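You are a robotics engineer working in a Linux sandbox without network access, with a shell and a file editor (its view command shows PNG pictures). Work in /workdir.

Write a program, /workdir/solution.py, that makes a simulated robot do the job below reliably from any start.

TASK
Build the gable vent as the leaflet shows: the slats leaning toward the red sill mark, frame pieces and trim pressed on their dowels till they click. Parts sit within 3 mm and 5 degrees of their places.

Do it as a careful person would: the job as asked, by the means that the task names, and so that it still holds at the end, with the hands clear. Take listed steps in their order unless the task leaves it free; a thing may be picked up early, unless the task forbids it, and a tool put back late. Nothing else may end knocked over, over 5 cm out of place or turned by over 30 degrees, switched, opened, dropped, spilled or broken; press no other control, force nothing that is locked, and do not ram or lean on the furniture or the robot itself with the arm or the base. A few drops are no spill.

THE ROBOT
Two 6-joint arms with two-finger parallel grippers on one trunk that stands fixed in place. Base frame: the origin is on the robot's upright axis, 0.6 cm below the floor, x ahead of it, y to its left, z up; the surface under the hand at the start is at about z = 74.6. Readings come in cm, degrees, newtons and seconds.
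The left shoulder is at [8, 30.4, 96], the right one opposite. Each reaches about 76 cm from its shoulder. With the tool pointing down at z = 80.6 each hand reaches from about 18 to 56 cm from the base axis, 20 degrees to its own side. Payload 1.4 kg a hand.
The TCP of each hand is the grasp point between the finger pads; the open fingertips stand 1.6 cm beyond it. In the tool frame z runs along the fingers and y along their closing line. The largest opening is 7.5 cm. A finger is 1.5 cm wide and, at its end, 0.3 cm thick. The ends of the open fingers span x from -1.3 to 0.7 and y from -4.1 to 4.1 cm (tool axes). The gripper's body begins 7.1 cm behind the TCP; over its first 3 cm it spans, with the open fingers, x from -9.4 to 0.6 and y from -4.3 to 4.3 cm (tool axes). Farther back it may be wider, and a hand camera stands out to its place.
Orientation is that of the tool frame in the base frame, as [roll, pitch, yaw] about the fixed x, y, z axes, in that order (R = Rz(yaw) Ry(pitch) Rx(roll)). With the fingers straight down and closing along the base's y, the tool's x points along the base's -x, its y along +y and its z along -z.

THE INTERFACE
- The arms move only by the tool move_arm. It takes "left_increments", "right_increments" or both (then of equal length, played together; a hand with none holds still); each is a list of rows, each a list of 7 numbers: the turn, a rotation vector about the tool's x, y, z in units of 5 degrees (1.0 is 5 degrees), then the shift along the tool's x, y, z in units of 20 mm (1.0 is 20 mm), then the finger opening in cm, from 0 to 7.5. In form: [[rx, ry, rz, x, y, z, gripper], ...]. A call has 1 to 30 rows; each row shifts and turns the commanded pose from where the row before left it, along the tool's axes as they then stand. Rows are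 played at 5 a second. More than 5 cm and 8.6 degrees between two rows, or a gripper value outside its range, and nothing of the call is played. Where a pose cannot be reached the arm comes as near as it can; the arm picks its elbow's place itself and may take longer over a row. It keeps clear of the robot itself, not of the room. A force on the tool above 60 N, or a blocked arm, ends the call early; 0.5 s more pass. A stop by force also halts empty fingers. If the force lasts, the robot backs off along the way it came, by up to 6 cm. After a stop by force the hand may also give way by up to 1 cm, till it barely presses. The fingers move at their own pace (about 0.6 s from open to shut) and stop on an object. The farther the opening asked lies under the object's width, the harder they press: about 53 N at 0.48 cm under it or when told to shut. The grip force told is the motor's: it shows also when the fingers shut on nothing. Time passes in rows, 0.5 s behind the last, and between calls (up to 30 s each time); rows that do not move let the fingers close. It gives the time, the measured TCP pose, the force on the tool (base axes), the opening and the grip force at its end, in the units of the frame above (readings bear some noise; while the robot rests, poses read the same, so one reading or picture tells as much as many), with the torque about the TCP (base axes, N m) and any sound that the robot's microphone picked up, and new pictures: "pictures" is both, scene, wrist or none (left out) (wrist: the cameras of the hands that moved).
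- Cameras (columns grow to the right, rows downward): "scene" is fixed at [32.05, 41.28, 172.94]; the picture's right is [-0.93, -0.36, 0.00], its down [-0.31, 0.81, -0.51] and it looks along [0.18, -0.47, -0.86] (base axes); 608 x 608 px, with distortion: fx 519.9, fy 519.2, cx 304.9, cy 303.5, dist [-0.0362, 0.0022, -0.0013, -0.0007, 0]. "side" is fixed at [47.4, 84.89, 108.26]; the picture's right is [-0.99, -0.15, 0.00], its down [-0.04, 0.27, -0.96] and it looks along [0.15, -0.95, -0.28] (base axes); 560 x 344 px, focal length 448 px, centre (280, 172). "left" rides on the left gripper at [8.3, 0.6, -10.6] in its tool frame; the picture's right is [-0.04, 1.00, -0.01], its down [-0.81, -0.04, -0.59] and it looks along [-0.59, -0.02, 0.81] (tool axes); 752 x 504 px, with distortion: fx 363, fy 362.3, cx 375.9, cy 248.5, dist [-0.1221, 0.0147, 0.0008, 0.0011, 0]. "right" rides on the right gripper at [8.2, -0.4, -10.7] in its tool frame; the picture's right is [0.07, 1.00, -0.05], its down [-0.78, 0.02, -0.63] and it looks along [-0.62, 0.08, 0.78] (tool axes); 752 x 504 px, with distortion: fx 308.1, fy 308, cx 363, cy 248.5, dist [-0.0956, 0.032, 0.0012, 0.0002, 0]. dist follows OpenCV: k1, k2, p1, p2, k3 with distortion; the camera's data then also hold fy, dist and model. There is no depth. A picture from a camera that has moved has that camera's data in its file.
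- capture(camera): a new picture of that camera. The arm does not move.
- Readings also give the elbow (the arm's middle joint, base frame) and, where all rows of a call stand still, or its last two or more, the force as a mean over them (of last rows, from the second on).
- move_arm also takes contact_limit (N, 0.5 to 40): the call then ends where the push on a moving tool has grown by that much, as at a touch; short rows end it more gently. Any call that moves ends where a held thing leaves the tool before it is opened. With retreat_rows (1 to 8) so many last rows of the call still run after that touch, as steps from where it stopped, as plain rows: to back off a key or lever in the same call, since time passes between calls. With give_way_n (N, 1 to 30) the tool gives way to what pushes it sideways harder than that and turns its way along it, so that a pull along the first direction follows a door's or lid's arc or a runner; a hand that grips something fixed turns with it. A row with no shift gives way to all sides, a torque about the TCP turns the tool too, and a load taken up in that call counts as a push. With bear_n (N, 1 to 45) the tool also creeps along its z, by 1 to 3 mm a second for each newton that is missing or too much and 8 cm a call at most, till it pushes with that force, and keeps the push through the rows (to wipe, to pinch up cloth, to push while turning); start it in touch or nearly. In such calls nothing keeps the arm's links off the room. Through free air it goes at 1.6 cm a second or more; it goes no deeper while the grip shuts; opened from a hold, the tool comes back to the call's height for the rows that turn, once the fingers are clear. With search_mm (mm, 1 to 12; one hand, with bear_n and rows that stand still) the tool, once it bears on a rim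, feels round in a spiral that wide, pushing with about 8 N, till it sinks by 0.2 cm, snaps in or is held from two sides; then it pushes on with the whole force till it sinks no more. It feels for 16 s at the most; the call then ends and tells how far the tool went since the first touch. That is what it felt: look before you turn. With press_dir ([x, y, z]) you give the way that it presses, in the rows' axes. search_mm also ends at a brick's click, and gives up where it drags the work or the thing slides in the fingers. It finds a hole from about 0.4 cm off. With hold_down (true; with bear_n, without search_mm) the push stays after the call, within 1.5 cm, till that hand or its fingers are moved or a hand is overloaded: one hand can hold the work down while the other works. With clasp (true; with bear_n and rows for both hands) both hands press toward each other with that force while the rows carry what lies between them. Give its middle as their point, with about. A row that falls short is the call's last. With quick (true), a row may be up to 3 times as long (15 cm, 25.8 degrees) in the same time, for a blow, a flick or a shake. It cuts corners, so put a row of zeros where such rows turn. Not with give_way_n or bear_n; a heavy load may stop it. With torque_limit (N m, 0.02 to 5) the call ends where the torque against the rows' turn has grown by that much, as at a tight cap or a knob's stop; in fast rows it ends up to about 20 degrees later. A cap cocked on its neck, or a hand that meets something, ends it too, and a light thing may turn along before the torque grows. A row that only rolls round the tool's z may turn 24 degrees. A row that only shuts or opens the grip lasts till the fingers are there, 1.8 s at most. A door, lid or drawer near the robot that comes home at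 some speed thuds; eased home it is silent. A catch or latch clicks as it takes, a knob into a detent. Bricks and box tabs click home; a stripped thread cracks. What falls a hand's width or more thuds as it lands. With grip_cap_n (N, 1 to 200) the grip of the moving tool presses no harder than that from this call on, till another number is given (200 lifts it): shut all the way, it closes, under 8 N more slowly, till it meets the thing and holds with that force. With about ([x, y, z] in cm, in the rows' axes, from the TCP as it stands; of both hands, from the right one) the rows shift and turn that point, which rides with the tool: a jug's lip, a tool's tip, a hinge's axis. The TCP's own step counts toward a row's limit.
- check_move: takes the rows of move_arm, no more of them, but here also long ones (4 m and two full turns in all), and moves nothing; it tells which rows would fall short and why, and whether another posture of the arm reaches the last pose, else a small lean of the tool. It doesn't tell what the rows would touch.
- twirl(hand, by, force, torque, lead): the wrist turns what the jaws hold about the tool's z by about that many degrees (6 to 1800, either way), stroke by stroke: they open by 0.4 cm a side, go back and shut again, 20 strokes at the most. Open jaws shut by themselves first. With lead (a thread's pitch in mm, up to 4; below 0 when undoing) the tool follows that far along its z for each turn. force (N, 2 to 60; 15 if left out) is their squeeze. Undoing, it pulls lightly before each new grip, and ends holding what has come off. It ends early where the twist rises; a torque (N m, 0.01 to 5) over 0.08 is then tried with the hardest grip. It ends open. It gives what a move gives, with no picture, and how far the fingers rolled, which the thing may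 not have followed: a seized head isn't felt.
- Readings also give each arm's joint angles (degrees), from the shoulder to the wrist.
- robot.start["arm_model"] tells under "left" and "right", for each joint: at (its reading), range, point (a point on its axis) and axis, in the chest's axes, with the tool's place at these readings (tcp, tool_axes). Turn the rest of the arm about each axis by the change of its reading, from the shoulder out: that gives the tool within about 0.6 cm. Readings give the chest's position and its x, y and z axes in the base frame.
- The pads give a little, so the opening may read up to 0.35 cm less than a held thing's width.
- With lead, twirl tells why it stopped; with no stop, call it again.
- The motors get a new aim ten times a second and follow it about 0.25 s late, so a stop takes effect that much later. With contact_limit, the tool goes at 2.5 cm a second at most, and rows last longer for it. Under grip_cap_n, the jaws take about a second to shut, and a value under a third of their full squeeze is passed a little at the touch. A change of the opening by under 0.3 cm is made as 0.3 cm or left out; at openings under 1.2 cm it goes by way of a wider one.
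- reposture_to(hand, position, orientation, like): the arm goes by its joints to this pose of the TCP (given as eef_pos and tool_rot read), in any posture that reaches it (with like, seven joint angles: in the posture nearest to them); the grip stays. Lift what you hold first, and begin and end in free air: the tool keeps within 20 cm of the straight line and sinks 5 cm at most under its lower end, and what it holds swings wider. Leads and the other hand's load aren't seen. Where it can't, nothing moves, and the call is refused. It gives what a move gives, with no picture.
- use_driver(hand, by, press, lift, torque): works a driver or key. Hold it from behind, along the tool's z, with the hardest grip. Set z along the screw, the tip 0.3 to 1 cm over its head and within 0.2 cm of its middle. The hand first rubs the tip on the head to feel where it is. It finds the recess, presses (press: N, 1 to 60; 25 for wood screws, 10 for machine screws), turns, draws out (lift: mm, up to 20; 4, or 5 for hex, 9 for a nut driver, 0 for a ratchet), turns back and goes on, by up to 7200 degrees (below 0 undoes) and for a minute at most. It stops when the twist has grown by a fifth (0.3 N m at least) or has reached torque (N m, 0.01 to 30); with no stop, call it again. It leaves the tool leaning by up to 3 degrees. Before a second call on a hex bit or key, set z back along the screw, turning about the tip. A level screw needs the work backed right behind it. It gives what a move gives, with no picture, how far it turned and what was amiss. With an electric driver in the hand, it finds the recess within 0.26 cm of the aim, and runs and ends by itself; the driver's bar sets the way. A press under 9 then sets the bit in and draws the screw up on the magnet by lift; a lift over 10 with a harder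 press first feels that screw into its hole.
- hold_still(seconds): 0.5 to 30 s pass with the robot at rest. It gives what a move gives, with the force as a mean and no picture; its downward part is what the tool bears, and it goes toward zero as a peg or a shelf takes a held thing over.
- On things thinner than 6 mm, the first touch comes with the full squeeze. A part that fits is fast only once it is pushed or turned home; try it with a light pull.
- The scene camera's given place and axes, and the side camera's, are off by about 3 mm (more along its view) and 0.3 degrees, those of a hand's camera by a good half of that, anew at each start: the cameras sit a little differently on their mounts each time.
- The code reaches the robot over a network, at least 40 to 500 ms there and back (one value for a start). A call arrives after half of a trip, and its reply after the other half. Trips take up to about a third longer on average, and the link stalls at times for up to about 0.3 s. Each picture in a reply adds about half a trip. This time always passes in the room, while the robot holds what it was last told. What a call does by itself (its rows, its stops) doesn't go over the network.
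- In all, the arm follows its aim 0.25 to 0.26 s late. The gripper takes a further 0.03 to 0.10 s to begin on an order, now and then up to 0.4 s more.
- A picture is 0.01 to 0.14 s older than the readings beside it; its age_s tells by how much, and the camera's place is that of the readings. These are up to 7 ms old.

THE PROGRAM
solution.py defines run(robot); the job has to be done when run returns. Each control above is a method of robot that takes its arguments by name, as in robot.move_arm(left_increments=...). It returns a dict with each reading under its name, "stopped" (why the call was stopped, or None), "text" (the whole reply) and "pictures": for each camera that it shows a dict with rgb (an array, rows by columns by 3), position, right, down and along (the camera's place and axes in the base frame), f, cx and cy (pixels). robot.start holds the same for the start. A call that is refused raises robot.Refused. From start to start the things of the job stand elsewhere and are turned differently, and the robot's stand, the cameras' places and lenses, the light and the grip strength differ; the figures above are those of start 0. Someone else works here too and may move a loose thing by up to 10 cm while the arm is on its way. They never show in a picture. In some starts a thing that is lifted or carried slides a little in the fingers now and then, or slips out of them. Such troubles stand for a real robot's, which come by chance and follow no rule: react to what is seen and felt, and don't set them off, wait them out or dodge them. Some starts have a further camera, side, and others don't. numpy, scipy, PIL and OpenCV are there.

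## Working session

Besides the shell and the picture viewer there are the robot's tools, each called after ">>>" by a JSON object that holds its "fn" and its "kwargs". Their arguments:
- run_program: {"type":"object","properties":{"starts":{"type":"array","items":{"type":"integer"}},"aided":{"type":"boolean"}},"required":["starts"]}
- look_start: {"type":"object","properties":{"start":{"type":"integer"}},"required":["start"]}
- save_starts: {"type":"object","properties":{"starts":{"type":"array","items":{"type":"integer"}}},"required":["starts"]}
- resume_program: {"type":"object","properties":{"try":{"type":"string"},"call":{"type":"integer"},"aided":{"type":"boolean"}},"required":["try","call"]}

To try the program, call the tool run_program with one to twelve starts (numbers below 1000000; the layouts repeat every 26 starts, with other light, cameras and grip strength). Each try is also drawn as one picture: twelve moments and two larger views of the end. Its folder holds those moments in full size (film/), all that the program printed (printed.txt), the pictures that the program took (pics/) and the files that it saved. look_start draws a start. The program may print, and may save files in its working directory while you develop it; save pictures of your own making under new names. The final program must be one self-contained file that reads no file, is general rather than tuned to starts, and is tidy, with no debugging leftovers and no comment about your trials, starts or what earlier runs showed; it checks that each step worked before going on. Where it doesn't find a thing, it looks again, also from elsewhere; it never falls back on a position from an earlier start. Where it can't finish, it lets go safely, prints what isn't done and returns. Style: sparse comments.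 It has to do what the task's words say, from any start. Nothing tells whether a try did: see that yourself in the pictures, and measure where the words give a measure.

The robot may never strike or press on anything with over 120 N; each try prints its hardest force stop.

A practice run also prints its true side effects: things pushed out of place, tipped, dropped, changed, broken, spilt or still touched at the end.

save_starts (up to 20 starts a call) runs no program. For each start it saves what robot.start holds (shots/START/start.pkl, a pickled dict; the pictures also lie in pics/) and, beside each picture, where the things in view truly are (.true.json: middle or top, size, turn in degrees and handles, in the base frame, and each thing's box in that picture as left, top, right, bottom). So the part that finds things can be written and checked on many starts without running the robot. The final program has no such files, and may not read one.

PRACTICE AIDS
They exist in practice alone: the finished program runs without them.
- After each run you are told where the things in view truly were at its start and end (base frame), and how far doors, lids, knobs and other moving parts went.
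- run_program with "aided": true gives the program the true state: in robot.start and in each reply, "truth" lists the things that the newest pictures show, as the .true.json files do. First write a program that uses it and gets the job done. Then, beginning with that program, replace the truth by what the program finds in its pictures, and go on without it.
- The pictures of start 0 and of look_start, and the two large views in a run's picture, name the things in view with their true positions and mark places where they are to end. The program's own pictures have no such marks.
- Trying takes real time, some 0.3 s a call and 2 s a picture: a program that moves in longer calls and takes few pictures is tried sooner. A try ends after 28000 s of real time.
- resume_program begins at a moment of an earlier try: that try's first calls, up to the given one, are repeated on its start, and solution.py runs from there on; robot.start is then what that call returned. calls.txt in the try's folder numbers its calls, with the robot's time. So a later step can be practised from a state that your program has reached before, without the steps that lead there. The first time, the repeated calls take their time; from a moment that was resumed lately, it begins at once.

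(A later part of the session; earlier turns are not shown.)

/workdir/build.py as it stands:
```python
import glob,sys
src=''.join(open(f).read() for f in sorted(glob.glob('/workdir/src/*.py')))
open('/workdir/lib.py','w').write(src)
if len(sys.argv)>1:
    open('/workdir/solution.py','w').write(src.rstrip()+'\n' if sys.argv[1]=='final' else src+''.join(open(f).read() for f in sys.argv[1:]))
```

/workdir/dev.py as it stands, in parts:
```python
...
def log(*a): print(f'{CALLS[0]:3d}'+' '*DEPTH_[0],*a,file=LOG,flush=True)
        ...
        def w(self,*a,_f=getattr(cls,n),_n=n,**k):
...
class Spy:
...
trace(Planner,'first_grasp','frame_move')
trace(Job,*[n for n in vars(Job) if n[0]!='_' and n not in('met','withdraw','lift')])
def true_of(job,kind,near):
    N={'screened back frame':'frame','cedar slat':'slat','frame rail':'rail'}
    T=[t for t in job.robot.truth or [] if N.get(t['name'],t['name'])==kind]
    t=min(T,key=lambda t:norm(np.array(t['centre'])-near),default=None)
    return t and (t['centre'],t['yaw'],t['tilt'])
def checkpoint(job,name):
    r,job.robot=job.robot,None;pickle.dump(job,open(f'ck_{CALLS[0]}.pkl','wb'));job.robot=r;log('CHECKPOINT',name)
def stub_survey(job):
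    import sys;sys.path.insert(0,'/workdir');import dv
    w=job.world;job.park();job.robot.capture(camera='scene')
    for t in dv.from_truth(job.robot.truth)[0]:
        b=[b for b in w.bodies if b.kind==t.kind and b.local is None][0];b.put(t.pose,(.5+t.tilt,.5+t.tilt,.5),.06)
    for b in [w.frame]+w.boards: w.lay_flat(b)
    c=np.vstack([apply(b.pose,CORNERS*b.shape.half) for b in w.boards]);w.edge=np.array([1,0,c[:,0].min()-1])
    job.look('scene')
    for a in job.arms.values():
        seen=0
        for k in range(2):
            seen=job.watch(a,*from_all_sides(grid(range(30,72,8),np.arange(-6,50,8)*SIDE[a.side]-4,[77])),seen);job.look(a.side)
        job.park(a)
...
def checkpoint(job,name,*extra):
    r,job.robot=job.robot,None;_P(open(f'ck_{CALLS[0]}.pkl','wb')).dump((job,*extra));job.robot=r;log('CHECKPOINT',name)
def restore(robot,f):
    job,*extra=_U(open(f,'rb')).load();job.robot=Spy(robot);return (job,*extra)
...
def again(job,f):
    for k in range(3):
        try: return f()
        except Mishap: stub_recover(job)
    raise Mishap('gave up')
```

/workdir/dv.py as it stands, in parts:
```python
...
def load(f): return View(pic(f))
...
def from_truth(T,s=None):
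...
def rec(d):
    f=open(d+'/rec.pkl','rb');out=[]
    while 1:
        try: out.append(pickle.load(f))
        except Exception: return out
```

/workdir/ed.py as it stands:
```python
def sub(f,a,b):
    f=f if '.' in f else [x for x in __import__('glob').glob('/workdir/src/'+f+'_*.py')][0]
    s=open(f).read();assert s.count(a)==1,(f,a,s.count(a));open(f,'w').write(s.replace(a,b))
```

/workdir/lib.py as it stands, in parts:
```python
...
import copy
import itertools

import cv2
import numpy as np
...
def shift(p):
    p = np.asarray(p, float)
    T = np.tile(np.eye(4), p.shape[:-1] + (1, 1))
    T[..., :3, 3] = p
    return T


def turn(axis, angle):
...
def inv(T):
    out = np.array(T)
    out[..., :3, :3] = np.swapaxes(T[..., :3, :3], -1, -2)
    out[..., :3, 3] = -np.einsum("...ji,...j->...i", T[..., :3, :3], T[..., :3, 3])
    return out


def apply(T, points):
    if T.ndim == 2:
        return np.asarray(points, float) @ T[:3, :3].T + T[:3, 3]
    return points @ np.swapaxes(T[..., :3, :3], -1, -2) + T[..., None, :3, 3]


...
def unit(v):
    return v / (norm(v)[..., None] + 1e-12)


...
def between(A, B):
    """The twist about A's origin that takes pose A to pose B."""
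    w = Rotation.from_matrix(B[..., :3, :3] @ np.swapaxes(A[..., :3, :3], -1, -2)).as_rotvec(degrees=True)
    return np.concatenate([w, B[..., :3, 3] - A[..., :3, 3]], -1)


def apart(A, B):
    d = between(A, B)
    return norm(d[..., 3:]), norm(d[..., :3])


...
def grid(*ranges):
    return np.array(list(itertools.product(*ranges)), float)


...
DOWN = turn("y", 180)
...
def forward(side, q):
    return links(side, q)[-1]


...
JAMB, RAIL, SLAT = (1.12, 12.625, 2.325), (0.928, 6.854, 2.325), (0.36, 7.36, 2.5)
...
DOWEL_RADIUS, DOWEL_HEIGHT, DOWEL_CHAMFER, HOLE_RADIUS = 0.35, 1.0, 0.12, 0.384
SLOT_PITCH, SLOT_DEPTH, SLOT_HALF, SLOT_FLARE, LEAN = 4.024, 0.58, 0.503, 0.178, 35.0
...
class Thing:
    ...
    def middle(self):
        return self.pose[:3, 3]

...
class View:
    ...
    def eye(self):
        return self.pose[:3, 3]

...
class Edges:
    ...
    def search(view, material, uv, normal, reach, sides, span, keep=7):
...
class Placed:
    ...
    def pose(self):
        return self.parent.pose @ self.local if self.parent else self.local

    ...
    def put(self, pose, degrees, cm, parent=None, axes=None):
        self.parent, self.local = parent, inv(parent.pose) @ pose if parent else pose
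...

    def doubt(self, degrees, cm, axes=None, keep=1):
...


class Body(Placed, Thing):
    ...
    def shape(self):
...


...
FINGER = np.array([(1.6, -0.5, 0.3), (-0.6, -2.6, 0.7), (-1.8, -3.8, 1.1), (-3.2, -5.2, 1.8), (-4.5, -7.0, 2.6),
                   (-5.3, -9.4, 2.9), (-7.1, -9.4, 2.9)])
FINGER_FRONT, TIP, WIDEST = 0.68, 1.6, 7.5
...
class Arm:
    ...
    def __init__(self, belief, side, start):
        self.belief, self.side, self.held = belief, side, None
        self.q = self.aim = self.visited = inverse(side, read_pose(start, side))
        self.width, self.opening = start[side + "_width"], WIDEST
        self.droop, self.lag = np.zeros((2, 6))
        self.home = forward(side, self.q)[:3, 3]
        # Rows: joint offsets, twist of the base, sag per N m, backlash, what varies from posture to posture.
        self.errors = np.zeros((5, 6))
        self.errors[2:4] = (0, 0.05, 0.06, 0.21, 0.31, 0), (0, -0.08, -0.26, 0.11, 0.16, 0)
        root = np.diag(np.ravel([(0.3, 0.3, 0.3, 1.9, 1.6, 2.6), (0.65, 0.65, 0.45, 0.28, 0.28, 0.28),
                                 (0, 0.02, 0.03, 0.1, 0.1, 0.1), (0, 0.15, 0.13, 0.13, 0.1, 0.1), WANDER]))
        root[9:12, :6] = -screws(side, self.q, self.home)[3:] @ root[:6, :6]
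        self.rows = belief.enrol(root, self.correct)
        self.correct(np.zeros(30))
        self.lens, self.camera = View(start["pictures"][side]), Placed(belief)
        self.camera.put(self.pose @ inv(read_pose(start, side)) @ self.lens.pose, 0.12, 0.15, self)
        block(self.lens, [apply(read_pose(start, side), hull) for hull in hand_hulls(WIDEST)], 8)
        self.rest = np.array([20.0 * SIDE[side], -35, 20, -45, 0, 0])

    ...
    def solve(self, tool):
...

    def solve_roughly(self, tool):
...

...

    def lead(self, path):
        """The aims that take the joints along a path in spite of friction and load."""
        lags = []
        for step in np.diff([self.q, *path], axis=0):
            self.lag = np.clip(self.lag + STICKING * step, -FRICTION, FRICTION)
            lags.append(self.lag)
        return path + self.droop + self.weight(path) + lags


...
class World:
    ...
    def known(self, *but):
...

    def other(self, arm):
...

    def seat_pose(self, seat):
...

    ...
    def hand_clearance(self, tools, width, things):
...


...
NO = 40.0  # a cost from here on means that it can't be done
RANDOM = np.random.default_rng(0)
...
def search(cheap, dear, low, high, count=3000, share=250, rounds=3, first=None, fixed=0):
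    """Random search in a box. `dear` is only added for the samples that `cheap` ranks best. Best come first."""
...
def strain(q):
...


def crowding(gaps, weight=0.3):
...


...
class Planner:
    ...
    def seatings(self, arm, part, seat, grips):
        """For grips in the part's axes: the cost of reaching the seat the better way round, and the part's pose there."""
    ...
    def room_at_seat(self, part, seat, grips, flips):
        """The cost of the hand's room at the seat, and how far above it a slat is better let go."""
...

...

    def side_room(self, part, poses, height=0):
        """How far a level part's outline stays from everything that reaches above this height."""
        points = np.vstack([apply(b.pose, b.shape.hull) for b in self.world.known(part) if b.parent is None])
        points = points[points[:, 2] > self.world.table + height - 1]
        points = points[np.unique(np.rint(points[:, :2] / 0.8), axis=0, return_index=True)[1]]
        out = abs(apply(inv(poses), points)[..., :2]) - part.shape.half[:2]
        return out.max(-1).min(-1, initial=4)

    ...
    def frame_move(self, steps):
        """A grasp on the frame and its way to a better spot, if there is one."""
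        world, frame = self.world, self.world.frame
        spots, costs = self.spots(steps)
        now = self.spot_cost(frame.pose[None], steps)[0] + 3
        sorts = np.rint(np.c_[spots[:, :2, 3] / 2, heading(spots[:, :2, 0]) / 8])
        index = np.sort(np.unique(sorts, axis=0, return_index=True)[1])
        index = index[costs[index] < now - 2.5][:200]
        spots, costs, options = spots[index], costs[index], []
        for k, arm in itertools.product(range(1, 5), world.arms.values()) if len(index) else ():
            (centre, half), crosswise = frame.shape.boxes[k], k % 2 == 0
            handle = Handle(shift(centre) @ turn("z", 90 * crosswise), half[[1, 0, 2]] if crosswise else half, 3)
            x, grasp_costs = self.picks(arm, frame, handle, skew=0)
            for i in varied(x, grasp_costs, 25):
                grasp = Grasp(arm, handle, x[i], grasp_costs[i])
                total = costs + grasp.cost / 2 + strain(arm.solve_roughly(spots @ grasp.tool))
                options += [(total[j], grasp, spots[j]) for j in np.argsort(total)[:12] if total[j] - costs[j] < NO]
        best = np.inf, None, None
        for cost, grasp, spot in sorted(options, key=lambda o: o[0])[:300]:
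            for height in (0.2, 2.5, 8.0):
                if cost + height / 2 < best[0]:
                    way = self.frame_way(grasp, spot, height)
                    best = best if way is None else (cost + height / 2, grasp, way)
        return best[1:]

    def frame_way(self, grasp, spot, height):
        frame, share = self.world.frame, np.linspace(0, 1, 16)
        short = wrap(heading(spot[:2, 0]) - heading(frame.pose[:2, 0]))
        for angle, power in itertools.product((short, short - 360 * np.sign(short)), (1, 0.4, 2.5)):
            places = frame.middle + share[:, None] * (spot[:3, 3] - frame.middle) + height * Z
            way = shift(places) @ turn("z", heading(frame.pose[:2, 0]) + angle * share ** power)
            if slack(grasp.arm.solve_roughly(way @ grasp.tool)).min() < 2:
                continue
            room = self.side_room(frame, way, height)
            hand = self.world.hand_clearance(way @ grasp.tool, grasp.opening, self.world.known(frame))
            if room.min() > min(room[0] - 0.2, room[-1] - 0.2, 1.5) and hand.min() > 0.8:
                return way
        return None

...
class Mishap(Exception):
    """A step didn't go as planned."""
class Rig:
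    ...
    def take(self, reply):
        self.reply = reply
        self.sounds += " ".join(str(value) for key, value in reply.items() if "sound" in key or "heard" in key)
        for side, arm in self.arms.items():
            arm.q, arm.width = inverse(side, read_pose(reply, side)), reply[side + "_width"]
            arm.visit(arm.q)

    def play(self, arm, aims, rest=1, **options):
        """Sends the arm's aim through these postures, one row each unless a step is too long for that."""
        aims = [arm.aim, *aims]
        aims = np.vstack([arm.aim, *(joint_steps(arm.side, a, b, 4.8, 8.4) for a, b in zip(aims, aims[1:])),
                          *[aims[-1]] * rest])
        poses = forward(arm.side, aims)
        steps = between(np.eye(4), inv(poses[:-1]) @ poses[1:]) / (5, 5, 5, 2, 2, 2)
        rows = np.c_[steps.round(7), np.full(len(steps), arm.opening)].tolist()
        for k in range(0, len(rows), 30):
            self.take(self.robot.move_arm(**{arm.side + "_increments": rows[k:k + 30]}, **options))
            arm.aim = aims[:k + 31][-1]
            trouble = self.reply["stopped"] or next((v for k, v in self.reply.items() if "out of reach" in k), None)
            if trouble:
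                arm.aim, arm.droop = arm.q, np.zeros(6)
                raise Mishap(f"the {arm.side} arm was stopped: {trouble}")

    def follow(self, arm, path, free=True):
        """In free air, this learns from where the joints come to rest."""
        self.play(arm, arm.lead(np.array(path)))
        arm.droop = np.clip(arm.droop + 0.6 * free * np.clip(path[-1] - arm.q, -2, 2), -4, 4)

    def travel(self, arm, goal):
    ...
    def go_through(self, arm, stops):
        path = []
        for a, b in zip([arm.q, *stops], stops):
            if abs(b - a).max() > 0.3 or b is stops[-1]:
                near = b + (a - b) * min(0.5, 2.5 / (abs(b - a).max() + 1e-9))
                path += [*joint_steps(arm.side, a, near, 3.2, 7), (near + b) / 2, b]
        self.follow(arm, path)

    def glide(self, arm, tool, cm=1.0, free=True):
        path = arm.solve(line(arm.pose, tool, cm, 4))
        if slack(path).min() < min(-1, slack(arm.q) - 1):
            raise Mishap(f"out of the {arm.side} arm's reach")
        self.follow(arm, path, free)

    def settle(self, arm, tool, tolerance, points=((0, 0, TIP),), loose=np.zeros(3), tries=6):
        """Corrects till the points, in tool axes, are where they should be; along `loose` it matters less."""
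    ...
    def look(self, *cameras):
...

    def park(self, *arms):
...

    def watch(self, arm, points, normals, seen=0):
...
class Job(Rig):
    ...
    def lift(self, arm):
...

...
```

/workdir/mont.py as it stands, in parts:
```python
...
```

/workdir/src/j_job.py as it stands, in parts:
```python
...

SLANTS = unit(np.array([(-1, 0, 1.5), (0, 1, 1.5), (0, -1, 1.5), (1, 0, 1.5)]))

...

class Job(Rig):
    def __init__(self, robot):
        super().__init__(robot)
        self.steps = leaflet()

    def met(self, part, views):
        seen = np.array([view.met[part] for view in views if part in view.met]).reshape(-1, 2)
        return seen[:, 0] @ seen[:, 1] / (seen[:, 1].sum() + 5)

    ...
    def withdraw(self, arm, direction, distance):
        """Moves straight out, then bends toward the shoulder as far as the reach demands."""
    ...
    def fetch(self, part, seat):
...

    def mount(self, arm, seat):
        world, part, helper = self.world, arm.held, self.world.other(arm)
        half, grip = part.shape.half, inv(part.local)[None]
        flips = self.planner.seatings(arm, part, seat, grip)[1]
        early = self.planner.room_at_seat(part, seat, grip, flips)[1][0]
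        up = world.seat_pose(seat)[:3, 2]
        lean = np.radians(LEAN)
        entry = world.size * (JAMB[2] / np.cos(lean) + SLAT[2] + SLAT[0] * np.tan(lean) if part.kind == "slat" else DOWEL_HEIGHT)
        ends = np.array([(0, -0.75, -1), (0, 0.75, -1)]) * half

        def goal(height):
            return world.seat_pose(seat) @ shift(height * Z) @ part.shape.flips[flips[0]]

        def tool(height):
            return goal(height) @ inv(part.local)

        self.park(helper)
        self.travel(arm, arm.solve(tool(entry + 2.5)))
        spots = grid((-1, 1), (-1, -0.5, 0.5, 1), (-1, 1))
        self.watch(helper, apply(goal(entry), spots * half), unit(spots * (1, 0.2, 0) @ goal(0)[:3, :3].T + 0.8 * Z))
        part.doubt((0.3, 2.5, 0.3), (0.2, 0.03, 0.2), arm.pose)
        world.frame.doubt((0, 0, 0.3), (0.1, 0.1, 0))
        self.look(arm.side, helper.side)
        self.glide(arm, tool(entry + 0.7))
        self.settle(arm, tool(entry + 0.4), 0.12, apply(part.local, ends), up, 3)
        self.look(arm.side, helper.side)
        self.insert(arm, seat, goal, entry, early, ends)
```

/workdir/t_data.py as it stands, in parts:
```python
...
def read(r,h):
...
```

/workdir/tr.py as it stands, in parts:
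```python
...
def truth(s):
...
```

View /workdir/v/m.png

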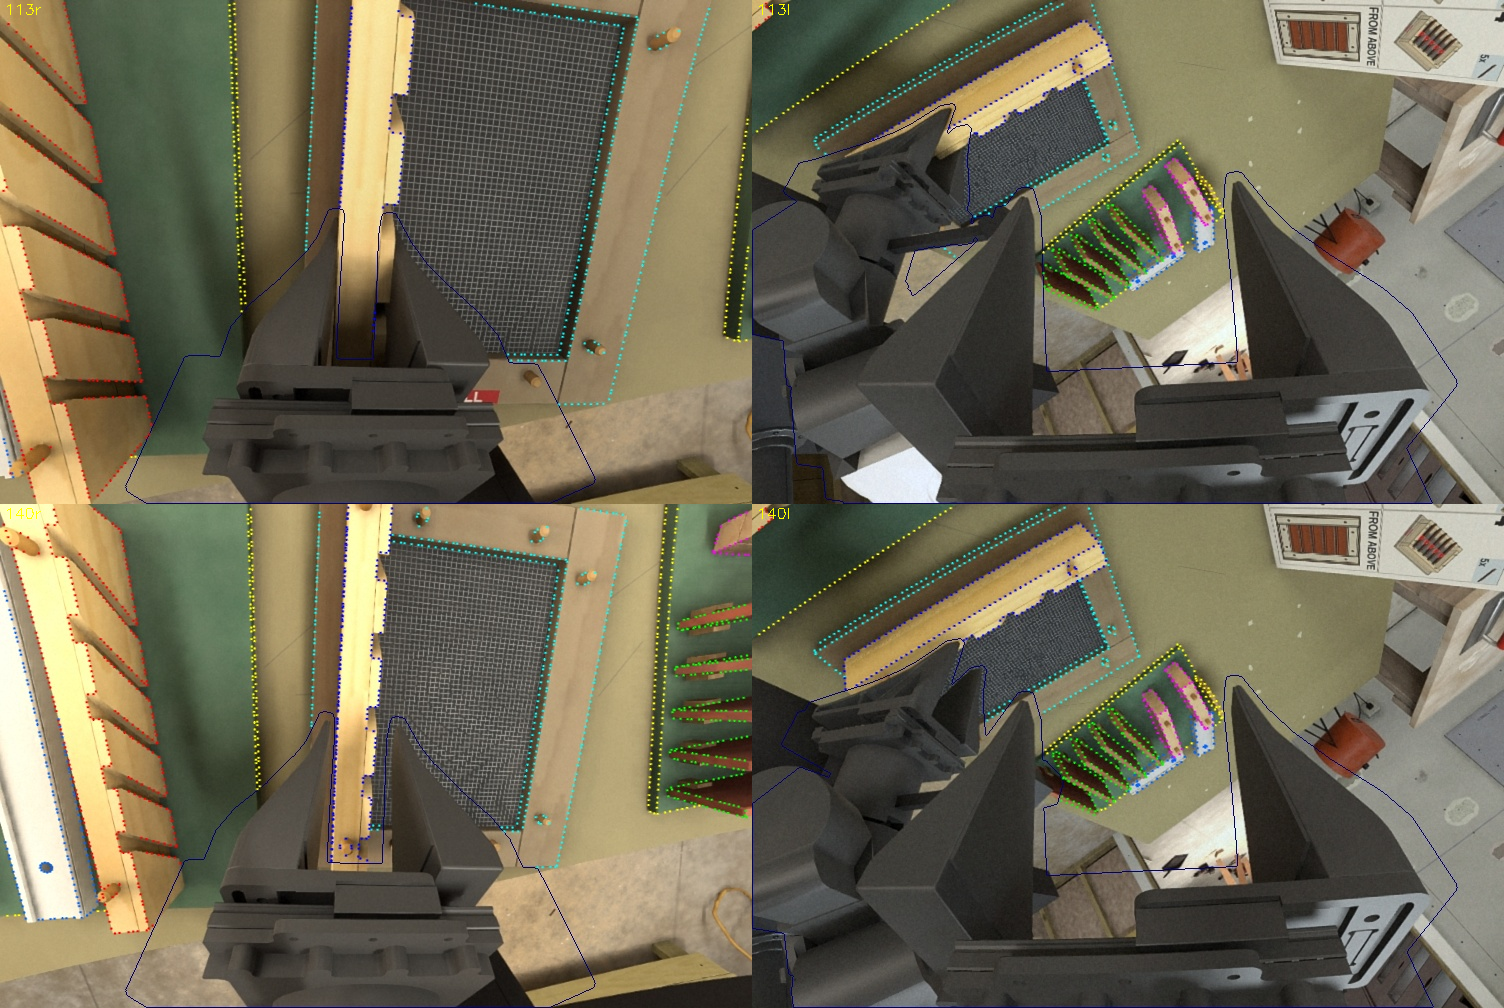

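```bash
cd /workdir && python3 - <<'EOF'
from ed import sub
sub('g','''    def side_room(self''','''    def pressing(self, point, newtons):
        """The arm and the pose of its shut fingers that bear on a point with the least twist in the wrist."""
        world, options = self.world, []

        def unpack(x):
            tools = turn("x", x[:, 0]) @ turn("y", x[:, 1]) @ turn("z", x[:, 2]) @ DOWN
            tips = apply(tools, FINGERTIPS)
            weights = np.exp((tips[..., 2].min(1, keepdims=True) - tips[..., 2]) / 0.03)
            return shift(point - np.einsum("nk,nkj->nj", weights / weights.sum(1, keepdims=True), tips)) @ tools

        for arm in world.arms.values():
            def cheap(x):
                q = arm.solve_roughly(unpack(x))
                give = arm.give(q + arm.errors[0], -newtons * Z, apply(inv(arm.base), point))
                return (strain(q) + strain(arm.solve_roughly(shift(4 * Z) @ unpack(x))) + abs(q[:, 5]) / 200
                        + ((give / (9, 9, 9, 1.5, 1.5, 1.5)) ** 2).sum(1))

            def dear(x):
                return crowding(world.hand_clearance(shift(0.5 * Z) @ unpack(x), 0, world.known()))

            x, costs = search(cheap, dear, (-28, -28, -180), (28, 28, 180), count=6000, share=100, rounds=4)
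            options.append((costs[0], arm, unpack(x[:1])[0]))
        return min(options, key=lambda o: o[0])

    def side_room(self''')
sub('d','''PALM = ''','''FINGERTIPS = grid((FINGER[0, 1], FINGER_FRONT), (-FINGER[0, 2], FINGER[0, 2]), [TIP])
PALM = ''')
EOF
cat > t_b.py <<'EOF'
def run(robot):
    job,=restore(robot,'/workdir/runs/018_start18/ck_140.pkl');w=job.world;seat=job.steps[0][0];part=seat.part
    job.park()
    for along in (0,-7,7):
        local=np.array([-.3,along,part.shape.half[2]])
        cost,arm,tool=job.planner.pressing(apply(part.pose,local),35);rel=inv(part.pose)@tool;log(arm.side,cost,arm.solve(tool))
        arm.opening=0;job.travel(arm,arm.solve(shift(4*Z)@tool));job.look(arm.side)
        job.glide(arm,shift(.6*Z)@part.pose@rel);job.settle(arm,shift(.3*Z)@part.pose@rel,.1,loose=Z)
        job.glide(arm,shift(-.1*Z)@part.pose@rel,.2,False);a0=arm.aim;q=arm.solve(part.pose@rel);p=apply(forward(arm.side,q)@inv(rel),local)
        for f in (5,10,15,20,25,30,35,40,45):
            job.play(arm,np.linspace(arm.aim,a0+arm.give(q,-f*Z,p),4)[1:],2)
            log(f,job.reply[arm.side+'_contact_force'],arm.q-q,arm.aim-arm.q,between(part.pose@rel,arm.pose))
            if 'click' in job.reply['text']: log([l for l in job.reply['text'].split('\n') if 'click' in l]);break
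        job.play(arm,np.linspace(arm.aim,a0,8)[1:],1)
        job.lift(arm);part.doubt(.5,.15);job.look(arm.side);log('end',between(w.seat_pose(seat),part.pose),true_of(job,part.kind,part.middle));job.park()
EOF
python3 build.py dev.py t_b.py
```

```text
(no output)
```

>>> {"fn": "resume_program", "kwargs": {"try": "018_start18", "call": 140, "aided": true}}

```text
start 18: the program ran to its end; ended at 344 s after 63 calls; force stops 0; side effects: none; picture: runs/019_start18/film.png
truly, at the start (base frame, cm): screened back frame middle [53.1, 2.8, 75.6], turned -98.0 degrees; cedar slat middle [34.5, -24.4, 78.0], turned 94.0 degrees; cedar slat middle [38.2, -24.2, 78.0], turned 94.0 degrees; cedar slat middle [42.0, -23.9, 78.0], turned 94.0 degrees; cedar slat middle [45.8, -23.7, 78.0], turned 94.0 degrees; cedar slat middle [49.6, -23.4, 78.0], turned 94.0 degrees; left jamb middle [43.6, 24.8, 78.4], turned 90.0 degrees; right jamb middle [44.4, 29.1, 78.4], turned 87.0 degrees; frame rail middle [54.5, -25.1, 78.4], turned 83.0 degrees; frame rail middle [61.0, -23.1, 78.4], turned 92.0 degrees; long trim middle [46.1, 44.6, 76.1], turned 83.0 degrees; long trim middle [44.7, 36.6, 76.1], turned 85.0 degrees; short trim middle [47.7, -40.0, 76.1], turned -2.0 degrees; short trim middle [60.3, -39.0, 76.1], turned 78.0 degrees; jamb board middle [45.4, 33.9, 76.9], turned -97.0 degrees; slat board middle [48.5, -28.3, 76.9], turned -86.0 degrees
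truly, at the end (base frame, cm): screened back frame middle [44.4, 4.1, 75.6], turned -99.0 degrees; cedar slat middle [34.5, -24.4, 78.0], turned 94.0 degrees; cedar slat middle [38.2, -24.2, 78.0], turned 94.0 degrees; cedar slat middle [42.0, -23.9, 78.0], turned 94.0 degrees; cedar slat middle [45.8, -23.7, 78.0], turned 94.0 degrees; cedar slat middle [49.6, -23.4, 78.0], turned 94.0 degrees; left jamb middle [45.7, 12.6, 78.7], turned -99.0 degrees; right jamb middle [44.4, 29.1, 78.4], turned 87.0 degrees; frame rail middle [54.5, -25.1, 78.4], turned 83.0 degrees; frame rail middle [61.0, -23.1, 78.4], turned 92.0 degrees; long trim middle [46.1, 44.6, 76.1], turned 83.0 degrees; long trim middle [44.7, 36.6, 76.1], turned 85.0 degrees; short trim middle [47.7, -40.0, 76.1], turned -2.0 degrees; short trim middle [60.3, -39.0, 76.1], turned 78.0 degrees; jamb board middle [45.4, 33.9, 76.9], turned -97.0 degrees; slat board middle [48.5, -28.3, 76.9], turned -86.0 degrees
```

```bash
cd /workdir && ./lg | head -100
```

```text
/workdir/runs/019_start18
  3 left 2.833853681967421 [-23.99  38.98  -3.81 -49.18   0.27  -1.34]
  8 settle 0.04/0.1 in 1
 10 5 [2.7, -1.9, 7.6] [-0.03  0.49  0.09 -0.29 -0.1  -0.09] [ 0.07  2.31  1.25 -0.24 -0.54  0.25] [ 0.05  0.3  -0.14 -0.06 -0.02 -0.39]
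 11 10 [3.1, -2.4, 13.1] [-0.12  0.54  0.25 -0.39  0.02 -0.01] [ 0.16  3.85  2.04  0.11 -0.71  0.18] [ 0.19  0.35 -0.12 -0.13 -0.03 -0.48]
 12 15 [-2.6, 1.2, 15.5] [-0.01  0.69  0.23 -0.32 -0.15  0.08] [ 0.05  5.3   3.    0.26 -0.58  0.11] [ 0.1   0.61  0.04 -0.17  0.01 -0.58]
 13 20 [0.5, -0.1, 21.5] [-0.08  0.76  0.39 -0.45 -0.03  0.15] [ 0.12  6.81  3.79  0.64 -0.74  0.06] [ 0.23  0.66  0.06 -0.23  0.01 -0.7 ]
 14 25 [-0.6, 1.0, 25.9] [ 0.01  0.87  0.83 -0.6  -0.12  0.15] [ 0.03  8.29  4.31  1.02 -0.7   0.06] [ 0.31  1.06  0.14 -0.42  0.14 -0.95]
 15 !! heard : snap
 15 30 [0.9, -0.7, 28.2] [-0.12  1.67  0.82 -0.69 -0.    0.19] [ 0.16  9.08  5.27  1.35 -0.87  0.04] [ 0.7   1.65  0.06 -0.58  0.14 -1.51]
 16 35 [2.7, -1.1, 33.9] [-0.05  1.61  1.18 -1.09 -0.12  0.11] [ 0.09 10.74  5.85  1.98 -0.79  0.12] [ 0.57  1.6   0.04 -0.6   0.18 -1.62]
 17 40 [2.0, -0.7, 38.6] [-0.14  1.8   1.15 -1.06 -0.1   0.2 ] [ 0.17 12.13  6.83  2.19 -0.86  0.05] [ 0.65  1.78  0.04 -0.67  0.14 -1.74]
 18 45 [0.4, 1.7, 43.0] [-0.17  1.9   1.2  -1.   -0.11  0.13] [ 0.21 13.62  7.74  2.37 -0.9   0.13] [ 0.74  1.96 -0.06 -0.75  0.15 -1.83]
 22 end [ 0.24 -0.04  0.05  0.01 -0.03  0.07] ([45.7, 12.6, 78.7], -99.0, 0)
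 23 left 2.344036247181212 [-26.98  26.52  16.97 -56.66   1.91   5.5 ]
 28 settle 0.05/0.1 in 1
 30 5 [0.2, -0.7, 7.1] [ 0.07  0.27  0.4  -0.75  0.01 -0.1 ] [ 0.39  2.2   1.02 -0.19 -0.4  -0.4 ] [-0.   -0.08 -0.03  0.02  0.05 -0.31]
 31 10 [-0.1, -0.7, 13.5] [ 0.12  0.36  0.51 -0.86 -0.11 -0.15] [ 0.34  3.43  1.78  0.09 -0.3  -0.34] [-0.06  0.05 -0.05 -0.02  0.07 -0.41]
 32 15 [1.8, -1.1, 17.7] [ 0.02  0.46  0.51 -0.85  0.01 -0.05] [ 0.44  4.66  2.66  0.25 -0.42 -0.43] [ 0.07  0.1  -0.03 -0.06  0.05 -0.47]
 33 20 [-0.5, -0.6, 21.4] [ 0.08  0.5   0.63 -0.92 -0.12 -0.11] [ 0.38  5.96  3.42  0.49 -0.31 -0.37] [ 0.01  0.23 -0.05 -0.11  0.08 -0.54]
 34 25 [-0.2, -1.1, 26.3] [ 0.11  0.6   1.06 -1.06 -0.16 -0.13] [ 0.35  7.19  3.86  0.8  -0.28 -0.34] [ 0.15  0.6  -0.04 -0.32  0.2  -0.76]
 35 30 [1.5, -1.4, 30.0] [ 0.08  1.21  1.13 -1.12 -0.13 -0.18] [ 0.38  7.91  4.67  1.04 -0.32 -0.27] [ 0.46  1.12 -0.12 -0.47  0.27 -1.14]
 36 35 [-1.7, 0.1, 34.9] [ 0.09  1.34  1.19 -1.22 -0.24 -0.19] [ 0.37  9.12  5.49  1.32 -0.22 -0.26] [ 0.41  1.25 -0.14 -0.5   0.26 -1.24]
 37 40 [0.3, -2.3, 40.3] [ 0.12  1.48  1.21 -1.29 -0.36 -0.22] [ 0.34 10.31  6.35  1.56 -0.11 -0.22] [ 0.35  1.38 -0.15 -0.52  0.26 -1.33]
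 38 45 [-1.0, -0.4, 44.0] [ 0.13  1.52  1.25 -1.27 -0.37 -0.22] [ 0.34 11.6   7.19  1.71 -0.12 -0.21] [ 0.39  1.47 -0.15 -0.56  0.28 -1.37]
 42 end [ 0.29 -0.05 -0.01  0.01 -0.03  0.04] ([45.7, 12.6, 78.7], -99.0, 0)
 43 left 3.6104846184353896 [-21.64  56.25 -34.4  -35.86   0.14   1.23]
 48 settle 0.10/0.1 in 1
 50 5 [3.2, -0.9, 6.7] [ 0.01  0.05  0.49 -0.43 -0.01 -0.03] [-0.14  2.44  0.94 -0.11 -0.78  0.07] [ 0.04  0.11 -0.02 -0.06  0.04 -0.26]
 51 10 [-0.8, 0.8, 10.2] [ 0.02 -0.09  1.06 -0.96 -0.01 -0.03] [-0.14  4.43  1.38  0.65 -0.77  0.07] [ 0.01  0.01 -0.02 -0.08  0.04 -0.39]
 52 15 [1.3, -0.7, 16.9] [ 0.01  0.15  0.92 -0.86 -0.01 -0.03] [-0.14  6.05  2.52  0.79 -0.75  0.07] [ 0.08  0.2  -0.02 -0.11  0.05 -0.53]
 53 20 [-2.5, 1.2, 20.6] [ 0.    0.28  1.04 -1.01 -0.01 -0.02] [-0.13  7.77  3.41  1.18 -0.74  0.05] [ 0.12  0.29 -0.02 -0.14  0.05 -0.69]
 54 25 [0.9, -0.1, 24.9] [-0.03  0.59  1.05 -0.72 -0.02  0.02] [-0.09  9.32  4.41  1.13 -0.72  0.01] [ 0.32  0.85 -0.01 -0.34  0.09 -0.95]
 55 30 [-0.2, -0.3, 28.4] [ 0.04  1.04  1.55 -1.18 -0.04 -0.05] [-0.16 10.72  4.92  1.83 -0.68  0.07] [ 0.49  1.32 -0.01 -0.47  0.21 -1.54]
 56 35 [-0.4, 1.0, 33.3] [-0.03  1.12  1.69 -1.3  -0.05 -0.08] [-0.09 12.49  5.78  2.19 -0.65  0.1 ] [ 0.53  1.41 -0.11 -0.53  0.17 -1.67]
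 57 40 [0.6, -0.2, 38.9] [-0.02  1.25  1.74 -1.39 -0.04  0.01] [-0.11 14.21  6.74  2.51 -0.66  0.02] [ 0.57  1.51 -0.01 -0.55  0.19 -1.8 ]
 58 45 [-2.1, -0.2, 42.3] [-0.02  1.38  1.83 -1.39 -0.06 -0.08] [-0.1  15.94  7.66  2.75 -0.62  0.1 ] [ 0.64  1.69 -0.11 -0.62  0.21 -1.93]
 62 end [ 0.3  -0.1   0.06  0.03 -0.04  0.01] ([45.7, 12.6, 78.7], -99.0, 0)
```

```bash
cd /workdir && cat > t1.py <<'EOF'
from dv import *
for d,ns in (('018',[*range(25,30),*range(44,49)]),('016',range(25,30)),('014',range(25,31))):
  for n,name,k,r in rec(f'runs/{d}_start18'):
    if n in ns and 'left_eef_pos' in r: print(d,n,len(k.get('left_increments',[])),r['time_s'],r['left_eef_pos'],r['left_tool_rot'],r['left_width'],r['left_gripper_force'],r['left_contact_force'],r.get('heard'))
EOF
python3 t1.py; ls runs/018_start18/film; python3 mont.py 2 1 runs/018_start18/ov/023l.jpg runs/016_start18/film/$(ls runs/016_start18/film | tail -1)
```

```text
018 25 2 57.5 [39.78, 4.03, 78.14] [178.9, 1.1, 80.3] 5.51 0.0 [2.4, -3.0, -0.8] None
018 26 3 58.7 [39.79, 4.03, 77.17] [178.7, 1.4, 80.5] 5.51 0.1 [-0.3, 0.3, 2.5] None
018 27 2 59.9 [39.84, 4.06, 77.1] [178.6, 1.4, 80.5] 3.65 49.9 [-4.2, 2.9, 2.2] None
018 28 21 61.9 [38.98, 3.72, 80.19] [176.9, 2.9, 80.5] 0.0 33.7 [0.6, 0.3, -0.2] None
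018 29 2 63.1 [39.0, 3.75, 80.19] [176.9, 2.9, 80.5] 1.0 0.0 [0.0, 0.7, 0.5] None
018 44 2 90.8 [33.88, 7.2, 76.96] [179.2, -0.1, 80.4] 5.13 0.0 [-2.7, 2.0, 1.2] None
018 45 2 91.8 [34.1, 6.97, 77.09] [178.9, 0.2, 80.4] 5.13 0.0 [-4.2, 2.6, -0.1] None
018 46 2 93.0 [34.1, 6.98, 77.09] [178.9, 0.3, 80.4] 3.65 50.2 [-2.5, 2.6, 0.9] None
018 47 18 97.2 [31.23, 5.82, 77.21] [176.7, 0.2, 79.6] 3.65 50.1 [4.2, -2.4, -1.4] None
018 48 2 98.4 [31.25, 5.83, 77.21] [176.7, 0.2, 79.4] 5.16 0.0 [1.1, -1.7, 0.4] None
016 25 2 54.7 [39.81, 4.04, 78.2] [178.9, 1.2, 80.1] 5.4 0.2 [1.3, -0.9, 1.2] None
016 26 3 55.9 [39.79, 4.1, 77.25] [179.0, 1.2, 80.4] 5.4 0.0 [-0.6, 0.9, 1.6] None
016 27 2 56.9 [39.74, 4.11, 77.01] [179.2, 1.1, 80.4] 5.4 0.2 [-1.3, 1.0, 1.8] None
016 28 2 58.1 [39.78, 4.11, 77.01] [179.0, 1.1, 80.5] 3.65 50.4 [-1.9, 1.5, 2.1] None
016 29 18 62.0 [31.32, 4.15, 78.33] [177.4, 2.7, 81.5] 0.0 26.4 [-0.7, 0.4, 0.2] None
014 25 2 55.0 [39.78, 4.02, 78.39] [178.9, 1.4, 80.5] 5.51 0.0 [1.1, -0.7, -0.9] None
014 26 3 56.2 [39.77, 4.07, 77.0] [178.8, 0.8, 80.4] 5.51 0.1 [-2.3, 1.9, 3.5] None
014 27 2 57.4 [39.76, 4.02, 76.97] [178.7, 0.7, 80.3] 3.65 50.4 [-3.5, 4.4, 4.0] None
014 28 18 61.6 [30.22, 5.52, 77.14] [178.8, 1.6, 79.7] 3.65 50.1 [2.7, 0.2, 1.2] None
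014 29 2 62.9 [30.38, 5.3, 77.06] [178.2, 2.2, 79.7] 5.45 0.1 [1.4, -1.1, 1.6] None
014 30 10 65.5 [30.42, 5.53, 85.58] [178.2, 2.2, 79.8] 5.45 0.0 [0.2, -0.7, -2.0] None
00_0s.png
01_8s.png
02_31s.png
03_54s.png
04_74s.png
05_89s.png
06_108s.png
07_131s.png
08_161s.png
09_191s.png
10_225s.png
11_251s.png
```

View /workdir/v/m.png

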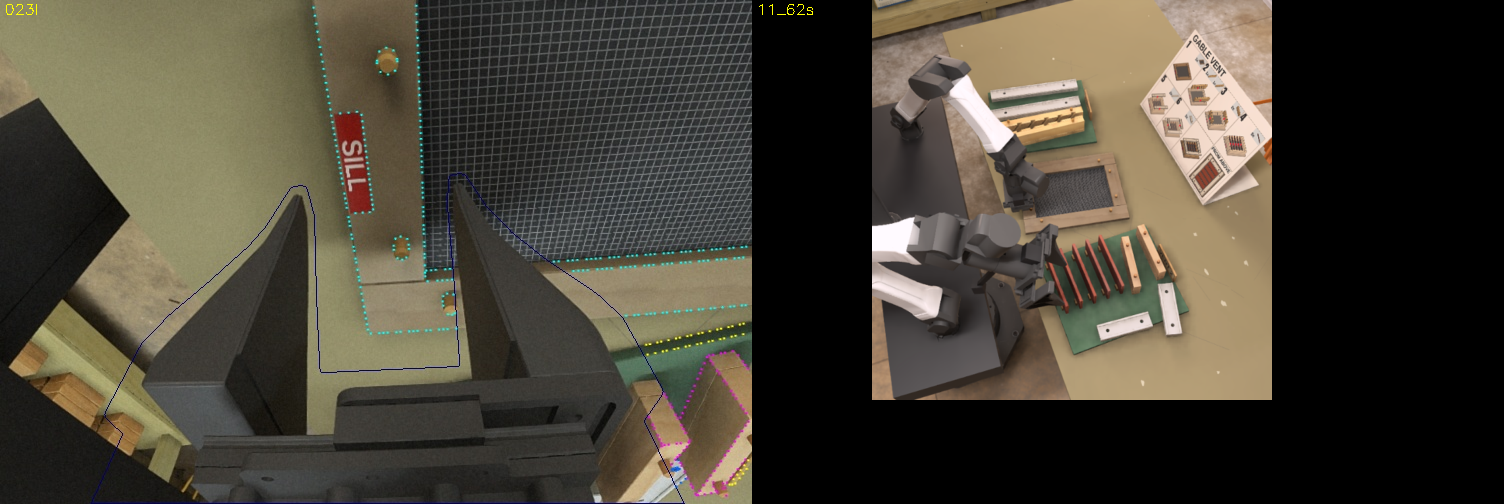

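```bash
cd /workdir
python3 - <<'EOF'
from ed import sub
sub('g','''        best = np.inf, None, None
        for cost, grasp, spot in sorted(options, key=lambda o: o[0])[:300]:
            for height in (0.2, 2.5, 8.0):
                if cost + height / 2 < best[0]:
                    way = self.frame_way(grasp, spot, height)
                    best = best if way is None else (cost + height / 2, grasp, way)
        return best[1:]

    def frame_way(self, grasp, spot, height):''','''        for _, grasp, spot in sorted(options, key=lambda o: o[0])[:300]:
            way = self.frame_way(grasp, spot)
            if way is not None:
                return grasp, way
        return None, None

    def frame_way(self, grasp, spot):''')
sub('g',"(spot[:3, 3] - frame.middle) + height * Z","(spot[:3, 3] - frame.middle)")
sub('g',"room = self.side_room(frame, way, height)","room = self.side_room(frame, way)")
sub('g',"and hand.min() > 0.8:","and hand[:, 1:].min() > 0.8:")
sub('g','''    def side_room(self, part, poses, height=0):
        """How far a level part's outline stays from everything that reaches above this height."""''','''    def side_room(self, part, poses):
        """How far a level part's outline stays from everything else."""''')
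sub('g','''        points = points[points[:, 2] > self.world.table + height - 1]
''','')
sub('d','''    def lead(self, path):
        """The aims that take the joints along a path in spite of friction and load."""
        lags = []
        for step in np.diff([self.q, *path], axis=0):''','''    def lead(self, path, start):
        """The aims that take the joints along a path in spite of friction and load."""
        lags, self.goal = [], path[-1]
        for step in np.diff([start, *path], axis=0):''')
sub('d',"self.q = self.aim = self.visited =","self.q = self.aim = self.goal = self.visited =")
sub('h','''    def follow(self, arm, path, free=True):
        """In free air, this learns from where the joints come to rest."""
        self.play(arm, arm.lead(np.array(path)))
        arm.droop = np.clip(arm.droop + 0.6 * free * np.clip(path[-1] - arm.q, -2, 2), -4, 4)
''','''    def follow(self, arm, path):
        """Moves through free air, and learns from where the joints come to rest."""
        self.play(arm, arm.lead(np.array(path), arm.q))
        arm.droop = np.clip(arm.droop + 0.6 * np.clip(path[-1] - arm.q, -2, 2), -4, 4)

    def push(self, arm, tools, forces, point):
        """Goes through poses while exerting these forces at a point, which is given in tool axes."""
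        path = arm.solve(np.array(tools))
        gives = [arm.give(q, force, apply(forward(arm.side, q), point)) for q, force in zip(path + arm.errors[0], forces)]
        self.play(arm, arm.lead(path, arm.goal) + gives)
''')
sub('h',"cm=1.0, free=True):","cm=1.0):")
sub('h',"self.follow(arm, path, free)","self.follow(arm, path)")
sub('h',"arm.aim, arm.droop = arm.q, np.zeros(6)","arm.aim, arm.goal, arm.droop = arm.q, arm.q, np.zeros(6)")
sub('h','''" ".join(str(value) for key, value in reply.items() if "sound" in key or "heard" in key)''','''str(reply.get("heard", ""))''')
s=open('src/j_job.py').read()
s=s[:s.index("    def mount(self")]+'''    def mount(self, arm, seat):
        """Sets the held part onto its dowels or into its slots, and lets go."""
        world, part, helper = self.world, arm.held, self.world.other(arm)
        grip, cameras = inv(part.local)[None], (arm.side, helper.side)
        flips = self.planner.seatings(arm, part, seat, grip)[1]
        fitting = Fitting(world, seat, part, part.shape.flips[flips[0]])
        last = self.planner.room_at_seat(part, seat, grip, flips)[1][0] + 0.2
        entry, up = fitting.entry, fitting.up
        self.park(helper)
        self.travel(arm, arm.solve(fitting.tool(entry + 2.5)))
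        spots = grid((-1, 1), (-1, -0.5, 0.5, 1), (-1, 1))
        sides = unit(spots * (1, 0.2, 0) @ fitting.pose(0)[:3, :3].T + 0.8 * Z)
        self.watch(helper, apply(fitting.pose(entry), spots * part.shape.half), sides)
        part.doubt((0.5, 4, 0.5), (0.5, 0.05, 0.5), arm.pose)
        world.frame.doubt((0, 0, 0.5), (0.2, 0.2, 0))
        self.confirm([part, world.frame], *cameras)
        self.glide(arm, fitting.tool(entry + 0.8))
        for attempt in range(8):
            self.settle(arm, fitting.tool(entry + 0.45), 0.12, fitting.ends, up, 3)
            part.doubt((0.1, 1, 0.1), (0.1, 0.01, 0.1), arm.pose)
            self.confirm([part, world.frame], *cameras)
            aside = shift(RANDOM.normal(0, 0.015 * attempt, 3) * (1, 1, 0))
            self.settle(arm, aside @ fitting.tool(entry + 0.2), 0.07, fitting.ends, up, 10)
            depth = max(last, entry - 1.5)
            self.slide(arm, fitting, entry + 0.1, depth, (0, 0, 0, 0.5, 1.5, 3, 4 + attempt / 2), aside)
            if depth > last and fitting.heights().max() < entry - 0.8:
                depth = last
                self.slide(arm, fitting, entry - 1.5, depth, np.linspace(2, 3, 8))
            height = np.clip(fitting.heights().mean() + 0.1, depth, entry)
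            self.slide(arm, fitting, height, height, (2, 0.5))
            part.doubt((0.5, 2, 0.5), (0.1, 0.03, 0.1), arm.pose)
            world.frame.doubt((0, 0, 0.5), (0.2, 0.2, 0))
            self.confirm([part, world.frame], *cameras)
            if fitting.heights().max() < (entry + last) / 2:
                break
            self.glide(arm, fitting.tool(entry + 0.6), 0.4)
        else:
            self.lift(arm)
            raise Mishap(f"the {seat.name} doesn't go in")
        pose = fitting.pose(0 if part.kind == "slat" else 0.2)
        self.grip(arm, arm.width + 0.8)
        arm.held, seat.part = None, part
        part.put(pose, (1, 0.3, 0.1), (0.03, 0.05, 0.1 + last), world.frame)
        world.frame.doubt((0, 0, 0.5), (0.2, 0.2, 0))
        self.withdraw(arm, up, 7)

    def slide(self, arm, fitting, start, end, newtons, aside=np.eye(4)):
        heights = start + (end - start) * np.linspace(0, 1, len(newtons)) ** 1.3
        self.push(arm, [aside @ fitting.tool(h) for h in heights], -np.outer(newtons, fitting.up), fitting.ends.mean(0))

    def press(self, part, place, forces):
        """Bears on a place of a part with the shut fingers, harder and harder, till it clicks."""
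        cost, arm, tool = self.planner.pressing(apply(part.pose, place), forces[-1] * 0.7)
        if cost >= NO:
            raise Mishap(f"no way to press the {part.kind}")
        grip, point = inv(part.pose) @ tool, apply(inv(tool) @ part.pose, place)
        self.park(self.world.other(arm))
        arm.opening = 0
        self.travel(arm, arm.solve(shift(4 * Z) @ tool))
        self.confirm([part], arm.side)
        tool, self.sounds, newtons = part.pose @ grip, "", 0
        self.glide(arm, shift(0.7 * Z) @ tool)
        self.settle(arm, shift(0.3 * Z) @ tool, 0.12, loose=Z, tries=3)
        for force in forces:
            self.push(arm, [tool] * 3, -np.outer(np.linspace(newtons, force, 3), Z), point)
            newtons = force
            if CLICK.search(self.sounds):
                break
        self.push(arm, [tool] * 7, -np.outer(np.linspace(newtons, 0, 7), Z), point)
        self.lift(arm)
        return bool(CLICK.search(self.sounds))

    def confirm(self, bodies, *cameras):
        views = self.look(*cameras)
        for body in bodies:
            if self.met(body, views) < 0.36:
                raise Mishap(f"the {body.kind} isn't where it should be")
'''
s=s.replace('''class Job(Rig):''','''class Fitting:
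    """A part's straight way into its seat. At the height `entry` it first meets the dowels or the slots."""

    def __init__(self, world, seat, part, flip):
        self.world, self.seat, self.part, self.flip = world, seat, part, flip
        lean = np.radians(LEAN)
        slot = JAMB[2] / np.cos(lean) + SLAT[2] + SLAT[0] * np.tan(lean)
        self.entry, self.up = world.size * (slot if part.kind == "slat" else DOWEL_HEIGHT), self.pose(0)[:3, 2]
        self.feet = np.array([(0, -0.8, -1), (0, 0.8, -1)]) * part.shape.half

    def pose(self, height):
        return self.world.seat_pose(self.seat) @ shift(height * Z) @ self.flip

    def tool(self, height):
        return self.pose(height) @ inv(self.part.local)

    @property
    def ends(self):
        return apply(self.part.local, self.feet)

    def offsets(self):
        return apply(inv(self.pose(0)) @ self.part.pose, self.feet) - self.feet

    def heights(self):
        return self.offsets()[:, 2]


class Job(Rig):''').replace("SLANTS = ",'CLICK = re.compile("snap|click")\nSLANTS = ')
open('src/j_job.py','w').write(s+'\n\n')
sub('a','import itertools\n','import itertools\nimport re\n')
sub('dev.py',"w=job.world;job.park();job.robot.capture(camera='scene')\n    for t in dv.from_truth(job.robot.truth)[0]:","w=job.world;job.park();import tr\n    for t in dv.from_truth(tr.truth(int(os.getcwd().split('start')[-1])))[0]:")
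sub('dev.py',"('met','withdraw','lift')","('met','withdraw','lift','confirm','slide')")
EOF
cat tr.py; cat >> dev.py <<'EOF'
_he=Fitting.heights
def he(self): log('offs',*self.offsets());return _he(self)
Fitting.heights=he
EOF
cat > t_a.py <<'EOF'
def run(robot):
    job=Job(Spy(robot));stub_survey(job);w=job.world
    again(job,job.bring_frame);log('frame',w.frame.middle,true_of(job,'frame',0))
    for seats in job.steps:
        for seat in seats:
            checkpoint(job,seat.name)
            part=min((p for p in w.parts if p.kind==seat.kind and p.parent is None),key=lambda p:p.middle[0])
            job.mount(again(job,lambda:job.fetch(part,seat)),seat)
            if part.kind!='slat':
                c,h=part.shape.boxes[0];ok=job.press(part,(part.shape.holes[0,0],0,c[2]+h[2]),range(12,53,8));log('clicked',ok)
                if ok: part.put(min(w.seat_pose(seat)@part.shape.flips,key=lambda T:apart(T,part.pose)[1]),.15,.03,w.frame)
            job.park();job.look('scene');log('truth',true_of(job,part.kind,part.middle),true_of(job,'frame',part.middle))
EOF
```

```text
import json,glob,pickle,numpy as np
def truth(s):
    T={}
    for f in glob.glob(f'shots/{s}/pics/*.true.json'):
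        for t in json.load(open(f))['things']:
            T[(t['name'],tuple(t['centre']))]=t
    return sorted(T.values(),key=lambda t:t['name'])
if __name__=='__main__':
  for s in range(32):
    T=truth(s); st=pickle.load(open(f'shots/{s}/start.pkl','rb'))
    o=f"{s} n={len(T)} cam={np.round(st['pictures']['scene']['position']).astype(int)} {'S' if 'side' in st['pictures'] else ''}"
    for t in T:
        if t['name'].startswith('scre'): o+=f" FR {t['centre']} y{t['yaw']:.0f} {t['size']}"
    for t in T:
        if 'jamb' in t['name'] and 'board' not in t['name'] or 'rail' in t['name']: o+=f" |{t['name'][0]} {t['centre'][0]:.0f},{t['centre'][1]:.0f} y{t['yaw']:.0f}"+(f" T{t['tilt']}" if t['tilt'] else '')
    print(o)
```

```bash
cd /workdir && sed -i "s#glob.glob(f'shots/#glob.glob(f'/workdir/shots/#" tr.py && cat >> dev.py <<'EOF'
def guarded(f):
    def g(robot):
        try: f(robot)
        except Exception:
            import traceback;log('CRASH',traceback.format_exc()[-700:])
    return g
EOF
sed -i 's/^def run(robot):/@guarded\ndef run(robot):/' t_a.py; python3 build.py dev.py t_a.py
```

```text
(no output)
```

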